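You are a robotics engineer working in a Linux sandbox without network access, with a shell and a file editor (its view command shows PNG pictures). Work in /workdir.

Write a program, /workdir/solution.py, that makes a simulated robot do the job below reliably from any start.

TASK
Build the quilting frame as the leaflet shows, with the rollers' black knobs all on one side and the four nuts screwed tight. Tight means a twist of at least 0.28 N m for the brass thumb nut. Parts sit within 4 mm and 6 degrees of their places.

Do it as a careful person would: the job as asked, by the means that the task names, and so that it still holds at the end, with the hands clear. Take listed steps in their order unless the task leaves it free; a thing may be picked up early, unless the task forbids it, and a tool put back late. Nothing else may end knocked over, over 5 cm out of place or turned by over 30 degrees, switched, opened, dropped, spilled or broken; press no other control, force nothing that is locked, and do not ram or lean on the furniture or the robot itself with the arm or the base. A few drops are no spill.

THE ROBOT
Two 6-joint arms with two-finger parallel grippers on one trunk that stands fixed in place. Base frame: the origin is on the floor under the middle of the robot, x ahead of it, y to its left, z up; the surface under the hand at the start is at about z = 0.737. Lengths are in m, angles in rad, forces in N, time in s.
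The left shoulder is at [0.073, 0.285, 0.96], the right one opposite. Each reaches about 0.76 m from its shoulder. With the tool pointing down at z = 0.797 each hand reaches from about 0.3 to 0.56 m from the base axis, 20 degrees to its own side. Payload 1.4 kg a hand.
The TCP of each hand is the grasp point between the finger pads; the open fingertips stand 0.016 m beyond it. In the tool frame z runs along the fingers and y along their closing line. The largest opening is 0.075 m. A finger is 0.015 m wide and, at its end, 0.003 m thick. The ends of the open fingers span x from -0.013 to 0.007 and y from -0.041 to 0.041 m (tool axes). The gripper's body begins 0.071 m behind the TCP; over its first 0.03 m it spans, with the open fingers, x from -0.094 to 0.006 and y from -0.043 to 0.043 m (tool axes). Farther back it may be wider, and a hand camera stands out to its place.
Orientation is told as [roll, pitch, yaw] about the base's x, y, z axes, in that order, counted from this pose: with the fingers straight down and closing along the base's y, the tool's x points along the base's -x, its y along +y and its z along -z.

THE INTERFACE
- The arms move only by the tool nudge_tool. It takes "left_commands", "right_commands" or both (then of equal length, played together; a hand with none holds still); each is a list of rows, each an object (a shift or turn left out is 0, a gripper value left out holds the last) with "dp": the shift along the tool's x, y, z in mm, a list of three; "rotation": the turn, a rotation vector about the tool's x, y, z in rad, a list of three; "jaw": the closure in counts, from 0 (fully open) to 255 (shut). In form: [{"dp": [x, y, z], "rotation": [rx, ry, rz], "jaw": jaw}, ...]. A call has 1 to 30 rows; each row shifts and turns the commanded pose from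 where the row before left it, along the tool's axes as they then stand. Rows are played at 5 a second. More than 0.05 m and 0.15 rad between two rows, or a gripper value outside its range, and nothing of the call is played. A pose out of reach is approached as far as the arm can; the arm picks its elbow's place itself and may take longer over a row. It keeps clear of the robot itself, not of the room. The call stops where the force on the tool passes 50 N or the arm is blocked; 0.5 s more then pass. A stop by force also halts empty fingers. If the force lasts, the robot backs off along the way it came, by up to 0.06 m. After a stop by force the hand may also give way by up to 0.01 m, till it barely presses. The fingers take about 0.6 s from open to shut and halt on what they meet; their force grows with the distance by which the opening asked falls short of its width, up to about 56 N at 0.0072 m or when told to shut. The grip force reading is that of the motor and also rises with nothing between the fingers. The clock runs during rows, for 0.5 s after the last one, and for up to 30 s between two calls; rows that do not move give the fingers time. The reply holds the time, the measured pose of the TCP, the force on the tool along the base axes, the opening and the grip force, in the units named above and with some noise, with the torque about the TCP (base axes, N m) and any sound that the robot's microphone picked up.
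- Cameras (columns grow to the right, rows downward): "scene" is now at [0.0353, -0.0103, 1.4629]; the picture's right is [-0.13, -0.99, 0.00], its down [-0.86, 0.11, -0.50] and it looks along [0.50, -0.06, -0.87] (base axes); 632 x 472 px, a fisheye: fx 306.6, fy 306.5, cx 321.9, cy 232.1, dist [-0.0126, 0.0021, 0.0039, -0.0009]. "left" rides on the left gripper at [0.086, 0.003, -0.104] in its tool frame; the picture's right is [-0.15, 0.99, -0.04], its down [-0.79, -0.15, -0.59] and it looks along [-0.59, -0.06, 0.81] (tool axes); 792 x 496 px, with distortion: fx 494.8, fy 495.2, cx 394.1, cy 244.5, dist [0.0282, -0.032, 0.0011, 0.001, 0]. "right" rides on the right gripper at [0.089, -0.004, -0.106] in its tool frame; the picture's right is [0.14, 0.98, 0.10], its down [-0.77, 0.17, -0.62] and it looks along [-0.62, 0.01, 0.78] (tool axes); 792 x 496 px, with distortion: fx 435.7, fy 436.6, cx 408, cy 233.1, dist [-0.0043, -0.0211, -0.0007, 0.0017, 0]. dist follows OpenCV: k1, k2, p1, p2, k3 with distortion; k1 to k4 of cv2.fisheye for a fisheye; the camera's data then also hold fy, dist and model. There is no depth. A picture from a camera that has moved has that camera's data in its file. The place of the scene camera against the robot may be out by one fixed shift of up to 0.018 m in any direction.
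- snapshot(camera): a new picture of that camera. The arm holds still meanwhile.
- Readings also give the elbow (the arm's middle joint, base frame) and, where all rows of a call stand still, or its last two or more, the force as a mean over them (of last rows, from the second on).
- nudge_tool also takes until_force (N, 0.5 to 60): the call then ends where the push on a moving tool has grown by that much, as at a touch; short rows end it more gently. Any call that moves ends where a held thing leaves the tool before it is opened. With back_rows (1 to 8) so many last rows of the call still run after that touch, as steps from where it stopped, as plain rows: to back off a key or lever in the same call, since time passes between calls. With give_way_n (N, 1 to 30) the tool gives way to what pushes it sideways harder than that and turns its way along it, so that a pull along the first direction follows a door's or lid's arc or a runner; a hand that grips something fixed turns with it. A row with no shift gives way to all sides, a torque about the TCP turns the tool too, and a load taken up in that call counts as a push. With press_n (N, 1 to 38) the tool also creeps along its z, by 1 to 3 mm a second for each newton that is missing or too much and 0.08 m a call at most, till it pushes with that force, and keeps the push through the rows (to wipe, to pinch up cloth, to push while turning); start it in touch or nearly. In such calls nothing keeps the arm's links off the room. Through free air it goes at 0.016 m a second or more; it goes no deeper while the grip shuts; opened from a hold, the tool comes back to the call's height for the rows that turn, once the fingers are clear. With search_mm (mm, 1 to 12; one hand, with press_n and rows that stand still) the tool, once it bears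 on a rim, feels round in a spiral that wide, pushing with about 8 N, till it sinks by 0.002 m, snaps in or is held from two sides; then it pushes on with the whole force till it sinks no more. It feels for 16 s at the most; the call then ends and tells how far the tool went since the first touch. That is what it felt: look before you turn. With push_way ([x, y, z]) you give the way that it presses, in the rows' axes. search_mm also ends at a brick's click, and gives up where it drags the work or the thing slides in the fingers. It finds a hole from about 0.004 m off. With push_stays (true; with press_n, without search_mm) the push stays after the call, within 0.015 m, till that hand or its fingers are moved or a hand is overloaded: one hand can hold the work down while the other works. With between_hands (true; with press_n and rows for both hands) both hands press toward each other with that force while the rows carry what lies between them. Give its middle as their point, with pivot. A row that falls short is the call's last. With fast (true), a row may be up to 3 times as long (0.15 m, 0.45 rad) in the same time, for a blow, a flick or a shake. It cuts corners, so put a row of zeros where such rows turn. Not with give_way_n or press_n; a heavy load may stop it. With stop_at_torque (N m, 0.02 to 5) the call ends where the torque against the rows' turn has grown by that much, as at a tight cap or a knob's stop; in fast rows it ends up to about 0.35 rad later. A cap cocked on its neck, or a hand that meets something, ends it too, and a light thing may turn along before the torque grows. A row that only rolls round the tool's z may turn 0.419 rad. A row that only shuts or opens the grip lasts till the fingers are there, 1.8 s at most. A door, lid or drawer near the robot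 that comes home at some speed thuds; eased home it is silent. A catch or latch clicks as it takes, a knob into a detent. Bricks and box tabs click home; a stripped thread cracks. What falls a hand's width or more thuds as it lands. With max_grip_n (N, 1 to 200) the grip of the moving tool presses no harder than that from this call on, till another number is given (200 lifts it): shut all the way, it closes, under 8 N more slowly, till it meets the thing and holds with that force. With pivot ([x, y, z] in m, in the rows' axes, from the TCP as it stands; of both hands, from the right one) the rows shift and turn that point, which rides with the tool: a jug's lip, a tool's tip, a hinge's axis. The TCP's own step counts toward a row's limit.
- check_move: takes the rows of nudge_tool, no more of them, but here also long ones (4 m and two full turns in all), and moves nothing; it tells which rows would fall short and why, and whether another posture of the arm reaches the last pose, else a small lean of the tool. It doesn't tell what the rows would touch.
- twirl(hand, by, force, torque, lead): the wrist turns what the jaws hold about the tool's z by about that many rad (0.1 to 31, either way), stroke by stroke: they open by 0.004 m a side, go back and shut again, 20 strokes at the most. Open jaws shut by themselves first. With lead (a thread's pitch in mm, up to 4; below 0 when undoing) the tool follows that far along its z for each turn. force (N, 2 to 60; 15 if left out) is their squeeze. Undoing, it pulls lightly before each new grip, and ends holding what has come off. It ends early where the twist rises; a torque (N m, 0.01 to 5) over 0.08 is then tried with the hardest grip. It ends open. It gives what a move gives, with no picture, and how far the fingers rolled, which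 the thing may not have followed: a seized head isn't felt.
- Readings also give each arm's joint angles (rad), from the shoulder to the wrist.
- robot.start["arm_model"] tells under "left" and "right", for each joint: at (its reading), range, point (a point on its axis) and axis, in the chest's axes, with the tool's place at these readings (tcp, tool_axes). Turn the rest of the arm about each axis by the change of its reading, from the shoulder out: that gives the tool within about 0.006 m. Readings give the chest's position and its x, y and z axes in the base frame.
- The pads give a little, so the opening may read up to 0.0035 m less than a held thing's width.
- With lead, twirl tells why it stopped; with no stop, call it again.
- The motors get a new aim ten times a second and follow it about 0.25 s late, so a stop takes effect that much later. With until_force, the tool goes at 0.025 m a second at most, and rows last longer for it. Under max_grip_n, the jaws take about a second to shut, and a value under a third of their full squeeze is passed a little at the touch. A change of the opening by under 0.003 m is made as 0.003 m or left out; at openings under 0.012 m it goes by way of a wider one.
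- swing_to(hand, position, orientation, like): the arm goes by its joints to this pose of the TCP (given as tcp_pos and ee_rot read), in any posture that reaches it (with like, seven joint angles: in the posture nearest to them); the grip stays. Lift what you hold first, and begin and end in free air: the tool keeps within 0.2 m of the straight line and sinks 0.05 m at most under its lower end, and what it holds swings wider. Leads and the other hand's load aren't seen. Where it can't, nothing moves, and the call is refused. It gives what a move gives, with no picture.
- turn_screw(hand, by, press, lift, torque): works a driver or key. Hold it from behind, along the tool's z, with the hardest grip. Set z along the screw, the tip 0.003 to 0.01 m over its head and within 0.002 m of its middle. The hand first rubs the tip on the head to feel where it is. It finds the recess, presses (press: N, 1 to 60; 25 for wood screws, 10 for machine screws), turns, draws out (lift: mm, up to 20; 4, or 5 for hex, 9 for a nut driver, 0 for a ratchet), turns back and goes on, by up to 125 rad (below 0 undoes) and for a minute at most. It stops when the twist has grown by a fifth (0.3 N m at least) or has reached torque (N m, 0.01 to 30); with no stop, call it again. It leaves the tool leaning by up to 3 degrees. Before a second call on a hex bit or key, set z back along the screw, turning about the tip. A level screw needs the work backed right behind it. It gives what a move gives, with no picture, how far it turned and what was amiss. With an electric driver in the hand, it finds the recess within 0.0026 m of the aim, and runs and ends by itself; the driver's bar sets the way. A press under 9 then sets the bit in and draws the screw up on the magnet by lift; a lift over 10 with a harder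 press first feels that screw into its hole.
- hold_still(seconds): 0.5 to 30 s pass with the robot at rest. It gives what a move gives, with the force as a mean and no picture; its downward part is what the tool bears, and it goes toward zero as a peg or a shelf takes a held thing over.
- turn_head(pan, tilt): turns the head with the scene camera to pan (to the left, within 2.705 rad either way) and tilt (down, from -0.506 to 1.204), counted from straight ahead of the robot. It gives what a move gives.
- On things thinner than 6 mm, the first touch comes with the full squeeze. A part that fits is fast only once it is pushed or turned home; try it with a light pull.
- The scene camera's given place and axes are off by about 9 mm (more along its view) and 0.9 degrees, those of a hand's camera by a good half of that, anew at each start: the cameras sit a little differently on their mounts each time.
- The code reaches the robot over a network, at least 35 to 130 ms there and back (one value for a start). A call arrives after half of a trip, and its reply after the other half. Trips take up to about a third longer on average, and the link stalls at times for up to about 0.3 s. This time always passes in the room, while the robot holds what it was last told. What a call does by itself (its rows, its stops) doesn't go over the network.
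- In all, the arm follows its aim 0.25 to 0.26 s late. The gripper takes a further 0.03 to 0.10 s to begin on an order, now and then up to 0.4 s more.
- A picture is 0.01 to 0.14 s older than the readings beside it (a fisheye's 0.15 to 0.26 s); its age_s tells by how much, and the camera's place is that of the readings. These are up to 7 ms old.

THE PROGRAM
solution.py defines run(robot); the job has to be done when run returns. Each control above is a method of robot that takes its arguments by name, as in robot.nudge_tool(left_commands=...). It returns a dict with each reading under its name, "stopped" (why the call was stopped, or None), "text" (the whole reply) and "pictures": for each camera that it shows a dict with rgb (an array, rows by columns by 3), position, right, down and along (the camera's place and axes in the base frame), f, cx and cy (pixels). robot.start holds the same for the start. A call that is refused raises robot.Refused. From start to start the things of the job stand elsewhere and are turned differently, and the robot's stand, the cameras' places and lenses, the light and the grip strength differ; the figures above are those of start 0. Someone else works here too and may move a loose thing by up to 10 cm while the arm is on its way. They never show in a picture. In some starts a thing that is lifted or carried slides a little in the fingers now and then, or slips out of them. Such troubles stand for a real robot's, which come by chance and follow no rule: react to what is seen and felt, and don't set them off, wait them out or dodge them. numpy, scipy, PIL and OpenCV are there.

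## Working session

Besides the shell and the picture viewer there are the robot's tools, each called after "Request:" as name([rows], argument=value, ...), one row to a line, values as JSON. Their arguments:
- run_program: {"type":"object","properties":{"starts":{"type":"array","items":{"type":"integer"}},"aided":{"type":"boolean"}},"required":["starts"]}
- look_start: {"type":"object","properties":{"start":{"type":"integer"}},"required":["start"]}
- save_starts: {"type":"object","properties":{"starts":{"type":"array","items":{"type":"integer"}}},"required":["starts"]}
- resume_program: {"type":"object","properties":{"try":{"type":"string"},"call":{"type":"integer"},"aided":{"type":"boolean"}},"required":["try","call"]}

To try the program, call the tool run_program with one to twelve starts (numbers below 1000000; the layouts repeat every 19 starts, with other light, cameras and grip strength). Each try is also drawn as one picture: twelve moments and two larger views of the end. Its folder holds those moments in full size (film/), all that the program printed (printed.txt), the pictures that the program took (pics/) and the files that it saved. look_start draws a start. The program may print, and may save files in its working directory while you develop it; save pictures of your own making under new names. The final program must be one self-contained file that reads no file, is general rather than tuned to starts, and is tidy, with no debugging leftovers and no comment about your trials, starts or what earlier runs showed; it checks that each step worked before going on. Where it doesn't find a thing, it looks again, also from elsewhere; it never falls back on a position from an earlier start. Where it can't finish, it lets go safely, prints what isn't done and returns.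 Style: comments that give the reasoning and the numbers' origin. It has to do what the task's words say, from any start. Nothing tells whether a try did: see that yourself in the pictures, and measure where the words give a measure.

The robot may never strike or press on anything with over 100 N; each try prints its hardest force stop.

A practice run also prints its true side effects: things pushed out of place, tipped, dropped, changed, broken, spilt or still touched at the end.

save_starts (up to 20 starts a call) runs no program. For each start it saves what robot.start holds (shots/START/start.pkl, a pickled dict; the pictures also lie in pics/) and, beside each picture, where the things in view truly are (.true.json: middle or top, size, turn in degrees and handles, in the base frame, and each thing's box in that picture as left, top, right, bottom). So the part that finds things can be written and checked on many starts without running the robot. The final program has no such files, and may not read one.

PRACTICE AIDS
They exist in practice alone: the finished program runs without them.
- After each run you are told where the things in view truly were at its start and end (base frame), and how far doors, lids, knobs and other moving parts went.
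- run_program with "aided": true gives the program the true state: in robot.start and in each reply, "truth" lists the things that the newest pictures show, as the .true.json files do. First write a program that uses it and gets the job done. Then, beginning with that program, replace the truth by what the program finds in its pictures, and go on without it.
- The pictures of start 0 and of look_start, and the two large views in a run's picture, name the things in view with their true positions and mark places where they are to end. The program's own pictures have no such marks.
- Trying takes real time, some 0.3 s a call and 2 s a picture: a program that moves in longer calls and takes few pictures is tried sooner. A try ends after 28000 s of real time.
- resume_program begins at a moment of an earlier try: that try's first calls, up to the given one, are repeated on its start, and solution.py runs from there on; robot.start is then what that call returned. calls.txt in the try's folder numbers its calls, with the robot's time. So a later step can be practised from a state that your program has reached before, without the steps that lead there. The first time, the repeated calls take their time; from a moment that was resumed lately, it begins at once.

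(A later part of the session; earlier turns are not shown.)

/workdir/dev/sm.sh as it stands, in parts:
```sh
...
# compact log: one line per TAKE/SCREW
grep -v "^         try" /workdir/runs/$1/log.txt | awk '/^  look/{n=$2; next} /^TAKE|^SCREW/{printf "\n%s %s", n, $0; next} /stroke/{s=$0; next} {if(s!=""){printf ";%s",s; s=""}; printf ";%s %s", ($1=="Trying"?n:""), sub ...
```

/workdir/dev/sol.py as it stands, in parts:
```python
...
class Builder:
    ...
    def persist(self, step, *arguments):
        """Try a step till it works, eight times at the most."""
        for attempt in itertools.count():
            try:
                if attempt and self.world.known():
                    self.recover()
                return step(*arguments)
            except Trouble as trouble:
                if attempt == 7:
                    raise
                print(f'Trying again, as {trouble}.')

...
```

Request:
run_program(starts=[228,229,230,231,234,235,238,239,240,242,244,246], aided=true)

```text
start 228: the program ran to its end; ended at 1716 s after 808 calls; force stops 0; side effects: none; picture: runs/035_start228/film.png
truly, at the start (base frame, m): frame leg middle [0.249, -0.373, 0.814], turned 86.0 degrees; frame leg middle [0.315, -0.377, 0.814], turned 86.0 degrees; frame leg middle [0.382, -0.381, 0.814], turned 86.0 degrees; frame leg middle [0.448, -0.385, 0.814], turned 86.0 degrees; notched rail middle [0.416, 0.18, 0.758], turned 169.0 degrees; notched rail middle [0.461, -0.455, 0.748], turned 6.0 degrees; quilt roller middle [0.396, 0.37, 0.763], turned -4.0 degrees; quilt roller middle [0.392, 0.314, 0.763], turned -4.0 degrees; quilt roller middle [0.388, 0.257, 0.763], turned -4.0 degrees; keeper bar middle [0.396, -0.304, 0.752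], turned 173.0 degrees; keeper bar middle [0.214, -0.274, 0.752], turned 89.0 degrees; brass thumb nut middle [0.271, 0.118, 0.753], turned -53.0 degrees; brass thumb nut middle [0.269, 0.058, 0.753], turned 61.0 degrees; brass thumb nut middle [0.267, -0.017, 0.753], turned 53.0 degrees; brass thumb nut middle [0.258, -0.114, 0.753], turned -17.0 degrees; project board middle [0.372, -0.005, 0.753], turned -94.0 degrees
truly, at the end (base frame, m): frame leg middle [0.338, 0.119, 0.814], turned -94.0 degrees; frame leg middle [0.321, -0.131, 0.814], turned -94.0 degrees; frame leg middle [0.463, -0.141, 0.814], turned 86.0 degrees; frame leg middle [0.48, 0.109, 0.814], turned -94.0 degrees; notched rail middle [0.41, 0.115, 0.843], turned 176.0 degrees; notched rail middle [0.392, -0.136, 0.843], turned -4.0 degrees; quilt roller middle [0.361, -0.013, 0.848], turned -94.0 degrees; quilt roller middle [0.4, -0.016, 0.848], turned -94.0 degrees; quilt roller middle [0.44, -0.019, 0.848], turned -94.0 degrees; keeper bar middle [0.391, -0.137, 0.86], turned 176.0 degrees; keeper bar middle [0.409, 0.114, 0.86], turned 176.0 degrees; brass thumb nut middle [0.271, 0.118, 0.753], turned -53.0 degrees; brass thumb nut middle [0.48, 0.109, 0.879], turned 66.0 degrees; brass thumb nut middle [0.267, -0.017, 0.753], turned 53.0 degrees; brass thumb nut middle [0.258, -0.114, 0.753], turned -17.0 degrees
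ok: 12

start 229: the program ran to its end; ended at 1775 s after 842 calls; force stops 0; side effects: none; picture: runs/035_start229/film.png
truly, at the start (base frame, m): frame leg middle [0.441, -0.342, 0.809], turned -87.0 degrees; frame leg middle [0.509, -0.341, 0.809], turned 91.0 degrees; frame leg middle [0.578, -0.34, 0.809], turned 91.0 degrees; frame leg middle [0.646, -0.339, 0.809], turned 91.0 degrees; notched rail middle [0.477, 0.266, 0.752], turned 170.0 degrees; notched rail middle [0.722, -0.29, 0.742], turned 90.0 degrees; quilt roller middle [0.534, 0.434, 0.757], turned 1.0 degrees; quilt roller middle [0.534, 0.375, 0.757], turned 1.0 degrees; quilt roller middle [0.535, 0.316, 0.757], turned 1.0 degrees; keeper bar middle [0.448, -0.197, 0.746], turned 174.0 degrees; keeper bar middle [0.496, -0.295, 0.746], turned 176.0 degrees; brass thumb nut middle [0.422, 0.128, 0.747], turned 94.0 degrees; brass thumb nut middle [0.402, 0.09, 0.747], turned -103.0 degrees; brass thumb nut middle [0.428, -0.026, 0.747], turned -177.0 degrees; brass thumb nut middle [0.401, -0.063, 0.747], turned -74.0 degrees; project board middle [0.539, 0.046, 0.747], turned -89.0 degrees
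truly, at the end (base frame, m): frame leg middle [0.493, 0.174, 0.809], turned 1.0 degrees; frame leg middle [0.64, 0.176, 0.809], turned -180.0 degrees; frame leg middle [0.497, -0.085, 0.809], turned 91.0 degrees; notched rail middle [0.567, 0.175, 0.84], turned -179.0 degrees; notched rail middle [0.57, -0.084, 0.84], turned -179.0 degrees; quilt roller middle [0.528, 0.04, 0.844], turned -89.0 degrees; quilt roller middle [0.57, 0.041, 0.844], turned -89.0 degrees; quilt roller middle [0.61, 0.042, 0.844], turned -89.0 degrees; keeper bar middle [0.567, 0.175, 0.857], turned -179.0 degrees; keeper bar middle [0.57, -0.083, 0.857], turned -179.0 degrees; brass thumb nut middle [0.64, 0.176, 0.876], turned 80.0 degrees; brass thumb nut middle [0.402, 0.09, 0.747], turned -103.0 degrees; brass thumb nut middle [0.428, -0.026, 0.747], turned -177.0 degrees; brass thumb nut middle [0.401, -0.063, 0.747], turned -74.0 degrees
ok: 12

start 230: the program ran to its end; ended at 1682 s after 835 calls; force stops 0; side effects: none; picture: runs/035_start230/film.png
truly, at the start (base frame, m): frame leg middle [0.358, -0.313, 0.815], turned 86.0 degrees; frame leg middle [0.424, -0.318, 0.815], turned 86.0 degrees; frame leg middle [0.491, -0.323, 0.815], turned -92.0 degrees; frame leg middle [0.558, -0.328, 0.815], turned 86.0 degrees; notched rail middle [0.505, 0.249, 0.758], turned 178.0 degrees; notched rail middle [0.596, -0.142, 0.758], turned 170.0 degrees; quilt roller middle [0.512, 0.435, 0.764], turned -4.0 degrees; quilt roller middle [0.508, 0.378, 0.764], turned -4.0 degrees; quilt roller middle [0.504, 0.32, 0.764], turned -4.0 degrees; keeper bar middle [0.496, -0.196, 0.753], turned -168.0 degrees; keeper bar middle [0.461, -0.261, 0.753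], turned 167.0 degrees; brass thumb nut middle [0.377, 0.144, 0.754], turned -83.0 degrees; brass thumb nut middle [0.35, 0.067, 0.754], turned 158.0 degrees; brass thumb nut middle [0.376, 0.017, 0.754], turned 144.0 degrees; brass thumb nut middle [0.36, -0.026, 0.754], turned -81.0 degrees; project board middle [0.485, 0.057, 0.754], turned -94.0 degrees
truly, at the end (base frame, m): frame leg middle [0.435, -0.066, 0.815], turned 176.0 degrees; frame leg middle [0.455, 0.186, 0.815], turned 175.0 degrees; frame leg middle [0.598, 0.175, 0.815], turned 86.0 degrees; notched rail middle [0.527, 0.181, 0.845], turned 175.0 degrees; quilt roller middle [0.477, 0.054, 0.849], turned -94.0 degrees; quilt roller middle [0.517, 0.051, 0.849], turned -94.0 degrees; quilt roller middle [0.557, 0.048, 0.849], turned -94.0 degrees; keeper bar middle [0.526, 0.181, 0.862], turned 176.0 degrees; keeper bar middle [0.508, -0.071, 0.862], turned 176.0 degrees; brass thumb nut middle [0.598, 0.175, 0.882], turned -56.0 degrees; brass thumb nut middle [0.35, 0.067, 0.754], turned 158.0 degrees; brass thumb nut middle [0.376, 0.017, 0.754], turned 144.0 degrees; brass thumb nut middle [0.36, -0.026, 0.754], turned -81.0 degrees
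ok: 12

start 231: the program ran to its end; ended at 1515 s after 771 calls; force stops 0; side effects: none; picture: runs/035_start231/film.png
truly, at the start (base frame, m): frame leg middle [0.354, -0.316, 0.827], turned 87.0 degrees; frame leg middle [0.421, -0.319, 0.827], turned 87.0 degrees; frame leg middle [0.488, -0.322, 0.827], turned 87.0 degrees; frame leg middle [0.555, -0.325, 0.827], turned -91.0 degrees; notched rail middle [0.489, 0.268, 0.77], turned 178.0 degrees; notched rail middle [0.476, -0.129, 0.77], turned -6.0 degrees; quilt roller middle [0.489, 0.436, 0.776], turned -3.0 degrees; quilt roller middle [0.487, 0.379, 0.776], turned -3.0 degrees; quilt roller middle [0.484, 0.321, 0.776], turned -3.0 degrees; keeper bar middle [0.412, -0.18, 0.765], turned 170.0 degrees; keeper bar middle [0.408, -0.247, 0.765], turned -167.0 degrees; brass thumb nut middle [0.366, 0.174, 0.765], turned -20.0 degrees; brass thumb nut middle [0.339, 0.086, 0.765], turned -105.0 degrees; brass thumb nut middle [0.334, 0.03, 0.765], turned 4.0 degrees; brass thumb nut middle [0.349, -0.056, 0.765], turned -39.0 degrees
truly, at the end (base frame, m): frame leg middle [0.419, -0.07, 0.827], turned 176.0 degrees; frame leg middle [0.436, 0.183, 0.827], turned 176.0 degrees; frame leg middle [0.579, 0.173, 0.827], turned -94.0 degrees; notched rail middle [0.507, 0.178, 0.856], turned 176.0 degrees; notched rail middle [0.491, -0.075, 0.856], turned -4.0 degrees; quilt roller middle [0.458, 0.049, 0.861], turned -93.0 degrees; quilt roller middle [0.499, 0.046, 0.861], turned -94.0 degrees; quilt roller middle [0.539, 0.043, 0.861], turned -93.0 degrees; keeper bar middle [0.508, 0.178, 0.874], turned 176.0 degrees; keeper bar middle [0.49, -0.076, 0.874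], turned 176.0 degrees; brass thumb nut middle [0.579, 0.173, 0.895], turned 3.0 degrees; brass thumb nut middle [0.339, 0.086, 0.765], turned -105.0 degrees; brass thumb nut middle [0.334, 0.03, 0.765], turned 4.0 degrees; brass thumb nut middle [0.349, -0.056, 0.765], turned -39.0 degrees
ok: 12

start 234: the program ran to its end; ended at 1753 s after 872 calls; force stops 0; side effects: none; picture: runs/035_start234/film.png
truly, at the start (base frame, m): frame leg middle [0.38, -0.323, 0.812], turned 90.0 degrees; frame leg middle [0.448, -0.323, 0.812], turned 90.0 degrees; frame leg middle [0.515, -0.324, 0.812], turned 90.0 degrees; frame leg middle [0.583, -0.324, 0.812], turned 90.0 degrees; notched rail middle [0.477, 0.259, 0.755], turned -178.0 degrees; notched rail middle [0.315, 0.026, 0.746], turned -91.0 degrees; quilt roller middle [0.485, 0.438, 0.761], turned 0.0 degrees; quilt roller middle [0.485, 0.381, 0.761], turned 0.0 degrees; quilt roller middle [0.485, 0.323, 0.761], turned 0.0 degrees; keeper bar middle [0.518, -0.179, 0.75], turned -172.0 degrees; keeper bar middle [0.493, -0.274, 0.75], turned -180.0 degrees; brass thumb nut middle [0.348, 0.17, 0.751], turned 1.0 degrees; brass thumb nut middle [0.369, 0.12, 0.751], turned 64.0 degrees; brass thumb nut middle [0.374, 0.019, 0.751], turned -76.0 degrees; brass thumb nut middle [0.381, -0.042, 0.751], turned -154.0 degrees; project board middle [0.483, 0.057, 0.751], turned -90.0 degrees
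truly, at the end (base frame, m): frame leg middle [0.583, 0.179, 0.812], turned 179.0 degrees; frame leg middle [0.434, -0.074, 0.812], turned -1.0 degrees; frame leg middle [0.438, 0.181, 0.812], turned 179.0 degrees; notched rail middle [0.506, -0.075, 0.842], turned 179.0 degrees; notched rail middle [0.51, 0.181, 0.842], turned 179.0 degrees; quilt roller middle [0.468, 0.049, 0.847], turned -91.0 degrees; quilt roller middle [0.507, 0.047, 0.847], turned -91.0 degrees; quilt roller middle [0.548, 0.047, 0.847], turned -91.0 degrees; keeper bar middle [0.51, 0.18, 0.859], turned 179.0 degrees; keeper bar middle [0.506, -0.074, 0.859], turned 179.0 degrees; brass thumb nut middle [0.348, 0.17, 0.751], turned 1.0 degrees; brass thumb nut middle [0.583, 0.179, 0.878], turned 138.0 degrees; brass thumb nut middle [0.374, 0.019, 0.751], turned -76.0 degrees; brass thumb nut middle [0.381, -0.042, 0.751], turned -154.0 degrees
ok: 12

start 235: the program ran to its end; ended at 1477 s after 737 calls; force stops 0; side effects: none; picture: runs/035_start235/film.png
truly, at the start (base frame, m): frame leg middle [0.35, -0.267, 0.807], turned 176.0 degrees; frame leg middle [0.416, -0.269, 0.807], turned 180.0 degrees; frame leg middle [0.481, -0.271, 0.807], turned 88.0 degrees; frame leg middle [0.546, -0.273, 0.807], turned -93.0 degrees; notched rail middle [0.461, 0.294, 0.752], turned 177.0 degrees; notched rail middle [0.484, -0.096, 0.752], turned 167.0 degrees; quilt roller middle [0.474, 0.468, 0.757], turned -2.0 degrees; quilt roller middle [0.472, 0.412, 0.757], turned -2.0 degrees; quilt roller middle [0.47, 0.356, 0.757], turned -2.0 degrees; keeper bar middle [0.457, -0.167, 0.746], turned -169.0 degrees; keeper bar middle [0.469, -0.226, 0.746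], turned -180.0 degrees; brass thumb nut middle [0.361, 0.194, 0.747], turned -158.0 degrees; brass thumb nut middle [0.325, 0.129, 0.747], turned -12.0 degrees; brass thumb nut middle [0.362, 0.083, 0.747], turned 147.0 degrees; brass thumb nut middle [0.353, 0.027, 0.747], turned 110.0 degrees; project board middle [0.461, 0.098, 0.747], turned -92.0 degrees
truly, at the end (base frame, m): frame leg middle [0.562, 0.218, 0.807], turned -93.0 degrees; frame leg middle [0.423, 0.226, 0.807], turned 177.0 degrees; frame leg middle [0.41, -0.02, 0.807], turned 177.0 degrees; notched rail middle [0.492, 0.223, 0.835], turned 176.0 degrees; quilt roller middle [0.447, 0.097, 0.84], turned -93.0 degrees; quilt roller middle [0.486, 0.095, 0.84], turned -93.0 degrees; quilt roller middle [0.525, 0.093, 0.84], turned -93.0 degrees; keeper bar middle [0.492, 0.222, 0.852], turned 176.0 degrees; keeper bar middle [0.48, -0.023, 0.852], turned 177.0 degrees; brass thumb nut middle [0.562, 0.218, 0.872], turned -131.0 degrees; brass thumb nut middle [0.325, 0.129, 0.747], turned -12.0 degrees; brass thumb nut middle [0.362, 0.083, 0.747], turned 147.0 degrees; brass thumb nut middle [0.353, 0.027, 0.747], turned 110.0 degrees
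ok: 12

start 238: the program ran to its end; ended at 1724 s after 900 calls; force stops 0; side effects: none; picture: runs/035_start238/film.png
truly, at the start (base frame, m): frame leg middle [0.456, -0.245, 0.81], turned 93.0 degrees; frame leg middle [0.521, -0.242, 0.81], turned 93.0 degrees; frame leg middle [0.586, -0.239, 0.81], turned 93.0 degrees; frame leg middle [0.652, -0.236, 0.81], turned -174.0 degrees; notched rail middle [0.533, 0.332, 0.755], turned 180.0 degrees; notched rail middle [0.718, -0.185, 0.746], turned 97.0 degrees; quilt roller middle [0.521, 0.496, 0.761], turned 3.0 degrees; quilt roller middle [0.524, 0.44, 0.761], turned 3.0 degrees; quilt roller middle [0.526, 0.384, 0.761], turned 3.0 degrees; keeper bar middle [0.575, -0.123, 0.75], turned 179.0 degrees; keeper bar middle [0.556, -0.158, 0.75], turned 180.0 degrees; brass thumb nut middle [0.433, 0.204, 0.751], turned -131.0 degrees; brass thumb nut middle [0.445, 0.133, 0.751], turned 27.0 degrees; brass thumb nut middle [0.401, 0.094, 0.751], turned 75.0 degrees; brass thumb nut middle [0.408, 0.008, 0.751], turned -67.0 degrees
truly, at the end (base frame, m): frame leg middle [0.487, 0.248, 0.81], turned 92.0 degrees; frame leg middle [0.627, 0.253, 0.81], turned -178.0 degrees; frame leg middle [0.497, 0.002, 0.81], turned -178.0 degrees; notched rail middle [0.557, 0.25, 0.839], turned -178.0 degrees; quilt roller middle [0.523, 0.12, 0.844], turned -88.0 degrees; quilt roller middle [0.562, 0.121, 0.844], turned -88.0 degrees; quilt roller middle [0.601, 0.122, 0.844], turned -88.0 degrees; keeper bar middle [0.557, 0.25, 0.856], turned 2.0 degrees; keeper bar middle [0.567, 0.004, 0.856], turned -178.0 degrees; brass thumb nut middle [0.627, 0.253, 0.876], turned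 162.0 degrees; brass thumb nut middle [0.445, 0.133, 0.751], turned 27.0 degrees; brass thumb nut middle [0.401, 0.094, 0.751], turned 75.0 degrees; brass thumb nut middle [0.408, 0.008, 0.751], turned -67.0 degrees
ok: 12

start 239: the program ran to its end; ended at 2281 s after 1219 calls; force stops 0; side effects: frame nut1 was dropped, not set down; picture: runs/035_start239/film.png
truly, at the start (base frame, m): frame leg middle [0.35, -0.402, 0.814], turned 87.0 degrees; frame leg middle [0.419, -0.406, 0.814], turned 83.0 degrees; frame leg middle [0.489, -0.41, 0.814], turned -96.0 degrees; frame leg middle [0.559, -0.413, 0.814], turned 87.0 degrees; notched rail middle [0.494, 0.202, 0.755], turned 172.0 degrees; notched rail middle [0.461, -0.223, 0.755], turned 171.0 degrees; quilt roller middle [0.497, 0.381, 0.761], turned -3.0 degrees; quilt roller middle [0.494, 0.321, 0.761], turned -3.0 degrees; quilt roller middle [0.491, 0.261, 0.761], turned -3.0 degrees; keeper bar middle [0.31, -0.295, 0.749], turned 87.0 degrees; keeper bar middle [0.529, -0.317, 0.749], turned -144.0 degrees; brass thumb nut middle [0.36, 0.072, 0.75], turned 63.0 degrees; brass thumb nut middle [0.331, 0.027, 0.75], turned -14.0 degrees; brass thumb nut middle [0.384, -0.02, 0.75], turned 76.0 degrees; brass thumb nut middle [0.365, -0.078, 0.75], turned 83.0 degrees; project board middle [0.476, -0.014, 0.75], turned -93.0 degrees
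truly, at the end (base frame, m): frame leg middle [0.401, -0.177, 0.814], turned 172.0 degrees; frame leg middle [0.438, 0.084, 0.814], turned -98.0 degrees; frame leg middle [0.585, 0.06, 0.815], turned -8.0 degrees; frame leg middle [0.549, -0.198, 0.814], turned -8.0 degrees; notched rail middle [0.524, 0.014, 0.835], turned -143.0 degrees; notched rail middle [0.476, -0.187, 0.845], turned 171.0 degrees; quilt roller middle [0.497, 0.381, 0.761], turned -3.0 degrees; quilt roller middle [0.494, 0.321, 0.761], turned -3.0 degrees; quilt roller middle [0.491, 0.261, 0.761], turned -3.0 degrees; keeper bar middle [0.475, -0.187, 0.863], turned -8.0 degrees; keeper bar middle [0.51, 0.07, 0.854], turned 170.0 degrees; brass thumb nut middle [0.633, 0.041, 0.75], turned 149.0 degrees; brass thumb nut middle [0.462, 0.188, 0.75], turned -16.0 degrees; brass thumb nut middle [0.384, -0.02, 0.75], turned 75.0 degrees; brass thumb nut middle [0.365, -0.078, 0.75], turned 83.0 degrees
! FAILED rail #467 no free way for the right arm ! FAILED nut #1203 the base is no longer where it was ok: 7

start 240: the program ran to its end; ended at 1650 s after 841 calls; force stops 0; side effects: none; picture: runs/035_start240/film.png
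truly, at the start (base frame, m): frame leg middle [0.433, -0.317, 0.819], turned 92.0 degrees; frame leg middle [0.5, -0.314, 0.819], turned 92.0 degrees; frame leg middle [0.567, -0.312, 0.819], turned 92.0 degrees; frame leg middle [0.633, -0.309, 0.819], turned -173.0 degrees; notched rail middle [0.51, 0.267, 0.763], turned -177.0 degrees; notched rail middle [0.584, -0.134, 0.763], turned 170.0 degrees; quilt roller middle [0.506, 0.439, 0.769], turned 2.0 degrees; quilt roller middle [0.508, 0.382, 0.769], turned 2.0 degrees; quilt roller middle [0.511, 0.325, 0.769], turned 2.0 degrees; keeper bar middle [0.552, -0.214, 0.758], turned -2.0 degrees; keeper bar middle [0.516, -0.26, 0.758], turned -14.0 degrees; brass thumb nut middle [0.409, 0.124, 0.758], turned -15.0 degrees; brass thumb nut middle [0.417, 0.08, 0.758], turned -77.0 degrees; brass thumb nut middle [0.401, 0.001, 0.758], turned 47.0 degrees; brass thumb nut middle [0.418, -0.055, 0.758], turned -47.0 degrees
truly, at the end (base frame, m): frame leg middle [0.465, 0.182, 0.819], turned -180.0 degrees; frame leg middle [0.609, -0.069, 0.819], turned -180.0 degrees; frame leg middle [0.466, -0.069, 0.819], turned 0.0 degrees; frame leg middle [0.608, 0.183, 0.819], turned 179.0 degrees; notched rail middle [0.538, -0.069, 0.849], turned 180.0 degrees; notched rail middle [0.536, 0.183, 0.849], turned 0.0 degrees; quilt roller middle [0.498, 0.052, 0.853], turned -90.0 degrees; quilt roller middle [0.537, 0.052, 0.853], turned -90.0 degrees; quilt roller middle [0.577, 0.052, 0.853], turned -90.0 degrees; keeper bar middle [0.536, 0.183, 0.866], turned 0.0 degrees; keeper bar middle [0.538, -0.068, 0.866], turned 0.0 degrees; brass thumb nut middle [0.415, 0.12, 0.758], turned -16.0 degrees; brass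 thumb nut middle [0.418, 0.08, 0.758], turned -77.0 degrees; brass thumb nut middle [0.608, 0.183, 0.885], turned 28.0 degrees; brass thumb nut middle [0.418, -0.055, 0.758], turned -47.0 degrees
ok: 12

start 242: the program ran to its end; ended at 2033 s after 942 calls; force stops 0; side effects: none; picture: runs/035_start242/film.png
truly, at the start (base frame, m): frame leg middle [0.376, -0.34, 0.826], turned 173.0 degrees; frame leg middle [0.441, -0.343, 0.826], turned 87.0 degrees; frame leg middle [0.507, -0.346, 0.826], turned 87.0 degrees; frame leg middle [0.573, -0.349, 0.826], turned 87.0 degrees; notched rail middle [0.519, 0.239, 0.77], turned 175.0 degrees; notched rail middle [0.491, -0.156, 0.77], turned 170.0 degrees; quilt roller middle [0.509, 0.401, 0.776], turned -3.0 degrees; quilt roller middle [0.507, 0.344, 0.776], turned -3.0 degrees; quilt roller middle [0.504, 0.288, 0.776], turned -3.0 degrees; keeper bar middle [0.41, -0.201, 0.764], turned 0.0 degrees; keeper bar middle [0.593, -0.248, 0.764], turned -2.0 degrees; brass thumb nut middle [0.376, 0.114, 0.765], turned 55.0 degrees; brass thumb nut middle [0.375, 0.069, 0.765], turned 38.0 degrees; brass thumb nut middle [0.367, 0.017, 0.765], turned -92.0 degrees; brass thumb nut middle [0.388, -0.071, 0.765], turned 114.0 degrees; project board middle [0.492, 0.027, 0.765], turned -93.0 degrees
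truly, at the end (base frame, m): frame leg middle [0.46, 0.153, 0.826], turned -93.0 degrees; frame leg middle [0.448, -0.096, 0.826], turned 177.0 degrees; frame leg middle [0.589, -0.102, 0.826], turned 177.0 degrees; frame leg middle [0.601, 0.146, 0.826], turned 86.0 degrees; notched rail middle [0.53, 0.15, 0.855], turned 177.0 degrees; notched rail middle [0.518, -0.099, 0.855], turned 177.0 degrees; quilt roller middle [0.485, 0.024, 0.859], turned -93.0 degrees; quilt roller middle [0.524, 0.02, 0.859], turned -93.0 degrees; quilt roller middle [0.564, 0.019, 0.859], turned -93.0 degrees; keeper bar middle [0.528, 0.019, 0.876], turned -3.0 degrees; keeper bar middle [0.547, 0.053, 0.876], turned -2.0 degrees; brass thumb nut middle [0.601, 0.146, 0.891], turned -10.0 degrees; brass thumb nut middle [0.376, 0.069, 0.765], turned 38.0 degrees; brass thumb nut middle [0.367, 0.016, 0.765], turned -92.0 degrees; brass thumb nut middle [0.388, -0.071, 0.765], turned 114.0 degrees
! FAILED keeper #800 too many views ! FAILED keeper #881 too many views ok: 10

start 244: the program ran to its end; ended at 1640 s after 772 calls; force stops 0; side effects: none; picture: runs/035_start244/film.png
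truly, at the start (base frame, m): frame leg middle [0.305, -0.287, 0.824], turned 92.0 degrees; frame leg middle [0.374, -0.285, 0.824], turned 177.0 degrees; frame leg middle [0.443, -0.283, 0.824], turned 92.0 degrees; frame leg middle [0.512, -0.281, 0.824], turned -86.0 degrees; notched rail middle [0.406, 0.311, 0.766], turned -7.0 degrees; notched rail middle [0.224, 0.063, 0.762], turned 104.0 degrees; quilt roller middle [0.387, 0.494, 0.772], turned 2.0 degrees; quilt roller middle [0.389, 0.435, 0.772], turned 2.0 degrees; quilt roller middle [0.391, 0.376, 0.772], turned 2.0 degrees; keeper bar middle [0.288, -0.138, 0.76], turned 87.0 degrees; keeper bar middle [0.466, -0.191, 0.76], turned 31.0 degrees; brass thumb nut middle [0.28, 0.215, 0.761], turned 86.0 degrees; brass thumb nut middle [0.296, 0.133, 0.761], turned -63.0 degrees; brass thumb nut middle [0.294, 0.079, 0.761], turned 80.0 degrees; brass thumb nut middle [0.288, -0.021, 0.761], turned -90.0 degrees; project board middle [0.398, 0.104, 0.761], turned -88.0 degrees
truly, at the end (base frame, m): frame leg middle [0.498, 0.236, 0.824], turned -178.0 degrees; frame leg middle [0.359, -0.028, 0.824], turned 92.0 degrees; frame leg middle [0.351, 0.231, 0.824], turned -178.0 degrees; notched rail middle [0.432, -0.025, 0.854], turned 2.0 degrees; notched rail middle [0.425, 0.234, 0.854], turned -178.0 degrees; quilt roller middle [0.387, 0.098, 0.859], turned -88.0 degrees; quilt roller middle [0.428, 0.099, 0.859], turned -88.0 degrees; quilt roller middle [0.469, 0.1, 0.859], turned -88.0 degrees; keeper bar middle [0.425, 0.233, 0.872], turned -178.0 degrees; keeper bar middle [0.44, -0.044, 0.878], turned 6.0 degrees; brass thumb nut middle [0.498, 0.236, 0.893], turned -150.0 degrees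; brass thumb nut middle [0.296, 0.133, 0.761], turned -63.0 degrees; brass thumb nut middle [0.294, 0.079, 0.761], turned 80.0 degrees; brass thumb nut middle [0.288, -0.021, 0.761], turned -90.0 degrees
! FAILED keeper #714 too many views ok: 11

start 246: the program ran to its end; ended at 1294 s after 686 calls; force stops 0; side effects: frame nut1 was dropped, not set down; picture: runs/035_start246/film.png
truly, at the start (base frame, m): frame leg middle [0.268, -0.311, 0.814], turned 84.0 degrees; frame leg middle [0.333, -0.318, 0.814], turned 169.0 degrees; frame leg middle [0.397, -0.325, 0.814], turned 173.0 degrees; frame leg middle [0.462, -0.332, 0.814], turned 84.0 degrees; notched rail middle [0.43, 0.256, 0.759], turned 169.0 degrees; notched rail middle [0.409, -0.164, 0.759], turned 168.0 degrees; quilt roller middle [0.442, 0.408, 0.764], turned -6.0 degrees; quilt roller middle [0.436, 0.353, 0.764], turned -6.0 degrees; quilt roller middle [0.43, 0.297, 0.764], turned -6.0 degrees; keeper bar middle [0.485, -0.235, 0.753], turned 174.0 degrees; keeper bar middle [0.382, -0.278, 0.753], turned -14.0 degrees; brass thumb nut middle [0.313, 0.144, 0.754], turned 176.0 degrees; brass thumb nut middle [0.301, 0.102, 0.754], turned 38.0 degrees; brass thumb nut middle [0.298, 0.046, 0.754], turned 7.0 degrees; brass thumb nut middle [0.281, -0.028, 0.754], turned -6.0 degrees; project board middle [0.403, 0.043, 0.754], turned -96.0 degrees
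truly, at the end (base frame, m): frame leg middle [0.518, 0.155, 0.814], turned 84.0 degrees; frame leg middle [0.38, 0.171, 0.814], turned -6.0 degrees; frame leg middle [0.353, -0.073, 0.814], turned -6.0 degrees; frame leg middle [0.492, -0.089, 0.814], turned 174.0 degrees; notched rail middle [0.449, 0.164, 0.842], turned 174.0 degrees; notched rail middle [0.422, -0.081, 0.842], turned 174.0 degrees; quilt roller middle [0.396, 0.041, 0.847], turned -96.0 degrees; quilt roller middle [0.434, 0.036, 0.847], turned -96.0 degrees; quilt roller middle [0.474, 0.032, 0.847], turned -96.0 degrees; keeper bar middle [0.448, 0.163, 0.859], turned 174.0 degrees; keeper bar middle [0.422, -0.082, 0.859], turned -6.0 degrees; brass thumb nut middle [0.291, 0.168, 0.754], turned -87.0 degrees; brass thumb nut middle [0.518, 0.155, 0.878], turned 101.0 degrees; brass thumb nut middle [0.299, 0.046, 0.754], turned 7.0 degrees; brass thumb nut middle [0.281, -0.028, 0.754], turned -6.0 degrees
ok: 12
```

```bash
cd /workdir; for s in 228 229 230 231 234 235 238 239 240 242 244 246; do echo "== $s"; grep -v "^   " runs/035_start$s/log.txt | awk '/^  look/{n=$2; next} /^Trying|^! F|^! d/{print n, $0}' | grep -v "TEST drop" | sed 's/Trying again, as/!!/; s/opening.*//; s/#[0-9]* ! dropped/D/' | cut -c1-70 | tr '\n' ';'; echo; done
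```

```text
== 228
D leg #134 from 100 ;#171 !! the left arm does not reach [ 0.4 -0.2  0.8].;D leg #195 from 79 ;D rail #315 from 126 ;D roller #412 from 134 ;D roller #466 from 61 ;#517 !! a keeper has moved.;D keeper #535 from 156 ;#646 !! a keeper has moved.;D keeper #670 from 42 ;#687 !! the right hand does not get where it should.;D nut #768 from 113 ;
== 229
D leg #76 from 69 ;D leg #297 from 58 ;D rail #402 from 71 ;D rail #459 from 48 ;D roller #560 from 112 ;D roller #619 from 135 ;D keeper #676 from 156 ;D keeper #731 from 95 ;D nut #797 from 63 ;
== 230
D leg #46 from 53 ;D leg #185 from 57 ;#317 !! a leg has moved.;D rail #385 from 72 ;D rail #443 from 150 ;D roller #537 from 112 ;D roller #592 from 87 ;D keeper #656 from 117 ;D keeper #737 from 79 ;D nut #792 from 48 ;
== 231
D leg #42 from 58 ;D leg #270 from 88 ;D rail #340 from 73 ;D rail #399 from 71 ;D roller #493 from 135 ;D roller #547 from 41 ;D keeper #609 from 116 ;D keeper #673 from 80 ;D nut #735 from 143 ;
== 234
D leg #70 from 56 ;D leg #181 from 74 ;#280 !! the left arm stopped: stopped in row 6 (left hand): the held t;D rail #312 from 75 ;D rail #370 from 120 ;#480 !! the left arm stopped: stopped in row 5 (left hand): the held t;#534 !! the left arm stopped: stopped in row 5 (left hand): the held t;D roller #593 from 59 ;D keeper #658 from 117 ;D keeper #744 from 112 ;D nut #833 from 113 ;
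== 235
D leg #87 from 59 ;D leg #173 from 82 ;D rail #293 from 71 ;D rail #346 from 64 ;D roller #414 from 135 ;D roller #501 from 60 ;D keeper #555 from 156 ;D keeper #636 from 93 ;D nut #698 from 116 ;
== 238
D leg #171 from 92 ;D leg #295 from 58 ;D rail #401 from 112 ;D rail #460 from 112 ;D roller #556 from 62 ;D roller #619 from 88 ;D keeper #711 from 79 ;D keeper #797 from 71 ;D nut #860 from 120 ;
== 239
D leg #46 from 91 ;D leg #120 from 27 ;D rail #282 from 151 ;#310 !! a rail cannot be put down with this grip.;#339 !! a rail is no longer where it was.;#460 !! a rail does not go in.;#464 !! no free way for the right arm.;#465 !! no free way for the right arm.;#466 !! no free way for the right arm.;#467 ! FAILED rail #467 no free way for the right arm;D rail #498 from 67 ;D keeper #557 from 107 ;#725 !! a keeper does not go in.;#731 !! the base is no longer where it was.;#735 !! the base is no longer where it was.;D keeper #787 from 120 ;D nut #843 from 139 ;#868 !! the base is no longer where it was.;#871 !! the base is no longer where it was.;#954 !! a nut does not go in.;#958 !! the base is no longer where it was.;#1063 !! a nut is not where it was put.;#1199 !! a nut does not go in.;#1203 ! FAILED nut #1203 the base is no longer where it was;
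== 240
D leg #43 from 73 ;D leg #245 from 57 ;D rail #315 from 64 ;#403 !! there is no way to get a rail to its place.;D rail #432 from 89 ;D roller #537 from 86 ;D roller #595 from 135 ;D keeper #653 from 140 ;D keeper #735 from 108 ;D nut #801 from 64 ;
== 242
D leg #133 from 43 ;D leg #206 from 44 ;D rail #317 from 114 ;D rail #380 from 54 ;D roller #446 from 87 ;D roller #543 from 150 ;D keeper #607 from 89 ;#649 !! the left arm stopped: stopped in row 3 (left hand): the held t;#722 !! the hand does not get to a keeper.;#754 !! the hand does not get to a keeper.;#785 !! the hand does not get to a keeper.;#800 ! FAILED keeper #800 too many views;D keeper #816 from 49 ;#881 ! FAILED keeper #881 too many views;D nut #899 from 117 ;
== 244
D leg #157 from 89 ;D leg #223 from 80 ;D rail #312 from 65 ;D rail #379 from 42 ;D roller #437 from 87 ;D roller #497 from 42 ;D keeper #587 from 89 ;D keeper #654 from 140 ;#714 ! FAILED keeper #714 too many views;D nut #733 from 143 ;
== 246
D leg #46 from 49 ;D leg #166 from 111 ;D rail #306 from 67 ;D roller #365 from 61 ;D roller #453 from 113 ;D keeper #509 from 139 ;D keeper #593 from 126 ;D nut #645 from 154 ;
```

```bash
cd /workdir && cat dev/lg.py | head -20; python3 dev/lg.py 035_start242 640 760 all | cut -c1-150 | grep -v "try.*False" | head -90
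```

```text
import sys,re,glob
d=glob.glob('/workdir/runs/'+sys.argv[1])[0]; a,b=int(sys.argv[2]),int(sys.argv[3]); n=0; out=''
for l in open(d+'/log.txt'):
    m=re.search(r'#(\d+)',l)
    if m: n=int(m.group(1))
    if a<=n<=b and (not l.startswith('         try') or len(sys.argv)>4):
        l=re.sub(r' s=\S+ f=\S+ \(\S+\)','',l); l=re.sub(r'\s+',' ',re.sub(r'(\.\d\d)\d+',r'\1',l)).replace('[ ','[').replace(' ]',']').strip()
        out+=('; ' if l.startswith(('lower','seen','wiggled','stroke')) else '\n')+l[:260]
print(out)

look #646 left cam 1.5mm 0.13deg
look #649 left cam 0.7mm 0.10deg
#657 nudge_tool: stopped in row 3 (left hand): the held thing left the tool; the commanded pose is now the measured one stopped in row 3 (left hand): 
Trying again, as the left arm stopped: stopped in row 3 (left hand): the held thing left the tool; the commanded pose is now the measured one.
look #664 scene cam 0.2mm 0.02deg leg4:0.61/7 leg5:0.59/7
look #667 left cam 0.6mm 0.06deg
try keeper [0.55, 0.0, 0.78] [0.23, 21.51, -17.01] True
look #670 scene cam 0.1mm 0.00deg leg5:0.62/7
look #671 scene cam 0.2mm 0.01deg leg4:0.58/7 leg5:0.62/7
try keeper [0.70, 0.01, 0.75] [0.66, 37.0, -1.45] True
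try keeper [0.70, 0.01, 0.75] [0.55, 29.4, -3.43] True
try keeper [0.70, 0.01, 0.76] [0.66, 38.6, -0.64] True
try keeper [0.70, 0.01, 0.76] [0.55, 44.94, -6.04] True
try keeper [0.70, 0.01, 0.76] [0.54, 38.8, -5.36] True
try keeper [0.70, 0.01, 0.76] [0.5, 31.0, -3.15] True
try keeper [0.66, 0.01, 0.75] [0.85, 27.0, 4.27] True
try keeper [0.66, 0.01, 0.75] [0.59, 27.0, -2.17] True
try keeper [0.66, 0.01, 0.76] [0.86, 27.0, 4.34] True
try keeper [0.66, 0.01, 0.77] [0.86, 28.0, 4.56] True
try keeper [0.66, 0.01, 0.76] [0.59, 28.2, -2.06] True
try keeper [0.66, 0.01, 0.77] [0.62, 23.0, -1.01] True
try keeper [0.63, -0.29, 0.76] [0.29, 50.87, -19.4] True
try keeper [0.62, -0.29, 0.76] [0.26, 54.05, -21.66] True
look #675 right cam 0.8mm 0.07deg
try keeper [0.64, -0.64, 0.75] [0.19, 104.71, -39.19] True
try keeper [0.64, -0.64, 0.75] [0.27, 86.71, -42.93] True
try keeper [0.64, -0.64, 0.76] [0.54, 57.82, 10.64] True
try keeper [0.64, -0.64, 0.76] [0.24, 84.64, -32.68] True
look #677 right cam 1.6mm 0.15deg kee12:0.31/81
try keeper [0.65, -0.64, 0.75] [0.31, 116.45, -39.82] True
try keeper [0.64, -0.64, 0.75] [0.48, 78.47, -0.1] True
TAKE keeper 9 right False 37.50 0.01
look #682 right cam 0.8mm 0.17deg
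try keeper [0.60, -0.25, 0.76] [0.87, 62.91, 10.99] True
try keeper [0.59, -0.25, 0.76] [0.63, 29.78, -3.1] True
look #684 right cam 0.3mm 0.10deg
look #691 right cam 0.2mm 0.10deg kee11:0.86/59 ERR[-0.8 -1.2 0.7] tilt 1/0.7
look #693 right cam 0.6mm 0.14deg leg4:0.48/20 rai6:0.61/31 kee11:0.80/61 ERR[-1.2 -0.8 0.] tilt 0/0.1; lower 8.8 11.2; lower 2.2 10.3
look #699 right cam 0.4mm 0.13deg kee11:0.81/56[3.9 -8.9 -0.2][-0.2 -0. 0.8]
look #703 right cam 0.6mm 0.07deg
look #706 scene cam 0.2mm 0.01deg leg4:0.61/7 leg5:0.63/7
look #708 left cam 0.7mm 0.09deg kee11:0.62/95
try keeper [0.72, -0.04, 0.75] [0.3, 50.57, -17.83] True
try keeper [0.71, -0.04, 0.75] [0.57, 34.58, -4.24] True
try keeper [0.72, -0.04, 0.76] [0.55, 20.0, -1.58] True
try keeper [0.71, -0.04, 0.76] [0.57, 37.35, -5.06] True
try keeper [0.70, -0.03, 0.77] [0.62, 34.73, -1.26] True
try keeper [0.74, -0.64, 0.75] [0.22, 63.57, -23.0] True
look #712 right cam 1.1mm 0.08deg
try keeper [0.65, -0.64, 0.75] [0.23, 106.31, -45.48] True
try keeper [0.65, -0.64, 0.75] [0.27, 87.56, -38.76] True
try keeper [0.65, -0.64, 0.76] [0.57, 57.92, 11.03] True
try keeper [0.65, -0.64, 0.76] [0.26, 86.64, -41.29] True
look #714 right cam 0.9mm 0.10deg kee12:0.21/81
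try keeper [0.64, -0.64, 0.75] [0.25, 115.75, -48.48] True
try keeper [0.64, -0.64, 0.75] [0.48, 79.25, -0.5] True
TAKE keeper 9 left True 30.00 0.01
look #720 left cam 0.5mm 0.11deg
look #722 left cam 0.5mm 0.11deg
Trying again, as the hand does not get to a keeper.
look #732 scene cam 0.0mm 0.01deg leg4:0.58/7
look #734 right cam 0.2mm 0.05deg
look #737 scene cam 0.1mm 0.00deg leg4:0.51/7 leg5:0.64/7
look #740 left cam 0.2mm 0.17deg kee11:0.61/97
try keeper [0.73, -0.04, 0.75] [0.33, 52.49, -15.95] True
try keeper [0.72, -0.04, 0.75] [0.56, 32.03, -3.99] True
try keeper [0.73, -0.04, 0.76] [0.55, 22.0, -1.88] True
try keeper [0.72, -0.04, 0.76] [0.46, 32.9, -7.98] True
try keeper [0.74, -0.64, 0.75] [0.2, 65.57, -25.48] True
try keeper [0.74, -0.64, 0.76] [0.47, 61.0, -2.0] True
look #744 right cam 1.1mm 0.07deg
try keeper [0.66, -0.64, 0.75] [0.24, 105.01, -43.29] True
try keeper [0.65, -0.64, 0.75] [0.26, 86.16, -40.9] True
try keeper [0.66, -0.64, 0.76] [0.57, 47.29, 5.92] True
try keeper [0.65, -0.64, 0.76] [0.23, 86.05, -39.85] True
TAKE keeper 9 left True 30.00 0.01
look #750 left cam 0.9mm 0.10deg
look #754 left cam 0.7mm 0.23deg
Trying again, as the hand does not get to a keeper.
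```

```bash
cd /workdir && cat dev/mont.py | head -20; ls runs/035_start242/dbg/*.jpg | awk -F/ '{print $NF}' | awk '$0>"0600" && $0<"0730"' | tr '\n' ' '; ls runs/035_start244/dbg/*.jpg | awk -F/ '{print $NF}' | awk '$0>"0650" && $0<"0680"' | tr '\n' ' '; python3 dev/lg.py 035_start242 600 650 | cut -c1-150
```

```text
import sys,cv2,numpy as np
# usage: mont.py out cols scale files...
out,cols,sc=sys.argv[1],int(sys.argv[2]),float(sys.argv[3])
ims=[]
for f in sys.argv[4:]:
    i=cv2.imread(f)
    if i is None: print('missing',f); continue
    if ('left' in f or 'right' in f) and 'film' not in f: i=i[::-1,::-1].copy()
    i=cv2.resize(i,None,fx=sc,fy=sc,interpolation=cv2.INTER_CUBIC if sc>1 else cv2.INTER_AREA)
    cv2.putText(i,f.split('/')[-1][:-4],(3,14),0,0.45,(0,255,255),1)
    ims.append(i)
H=max(i.shape[0] for i in ims);W=max(i.shape[1] for i in ims)
ims=[cv2.copyMakeBorder(i,0,H-i.shape[0],0,W-i.shape[1],0) for i in ims]
while len(ims)%cols: ims.append(np.zeros_like(ims[0]))
cv2.imwrite(out,np.vstack([np.hstack(ims[k:k+cols]) for k in range(0,len(ims),cols)]))
0603.jpg 0613.jpg 0616.jpg 0621.jpg 0623.jpg 0629.jpg 0632.jpg 0639.jpg 0646.jpg 0649.jpg 0664.jpg 0667.jpg 0670.jpg 0671.jpg 0675.jpg 0677.jpg 0682.jpg 0684.jpg 0691.jpg 0693.jpg 0699.jpg 0703.jpg 0706.jpg 0708.jpg 0712.jpg 0714.jpg 0720.jpg 0722.jpg 0650.jpg 0659.jpg 0662.jpg 0665.jpg 0667.jpg 0669.jpg 0674.jpg 0678.jpg 
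look #603 left cam 1.5mm 0.09deg boa0:0.60/43 leg3:0.50/33 kee12:0.87/15[-0.9 0. 0.6][-0.1 0.5 0.1] ERR[-1. -0.4 -0.3] tilt 0/0.9
#605 nudge_tool: None heard: thud
! dropped keeper #607 from 89 opening 0.0
Trying again, as TEST drop.
look #613 scene cam 0.7mm 0.04deg leg4:0.64/7 leg5:0.55/7
look #616 right cam 1.3mm 0.26deg
TAKE keeper 9 right False 37.50 0.01
look #621 right cam 1.0mm 0.11deg
look #623 right cam 0.3mm 0.05deg rol10:0.04/9
look #629 right cam 0.7mm 0.05deg kee12:0.85/58 ERR[-1.1 0.3 0.1] tilt 0/0.0
look #632 right cam 1.0mm 0.10deg leg4:0.56/20 rai6:0.58/30 kee12:0.84/55 ERR[-0.8 -0.4 0.1] tilt 0/0.0; lower 7.7 11.4; lower 2.4 3.7; lower -3.0 -0.
look #639 right cam 0.4mm 0.08deg kee12:0.82/57[-0.2 2.1 0.4][-0. -0. -0.1]
TAKE keeper 9 left True 30.00 0.01
look #646 left cam 1.5mm 0.13deg
look #649 left cam 0.7mm 0.10deg
```

```bash
cd /workdir && python3 dev/mont.py pics/a.png 3 0.62 runs/035_start242/dbg/{0667,0670,0693,0708}.jpg runs/035_start244/dbg/{0662,0665}.jpg
```

```text
(no output)
```

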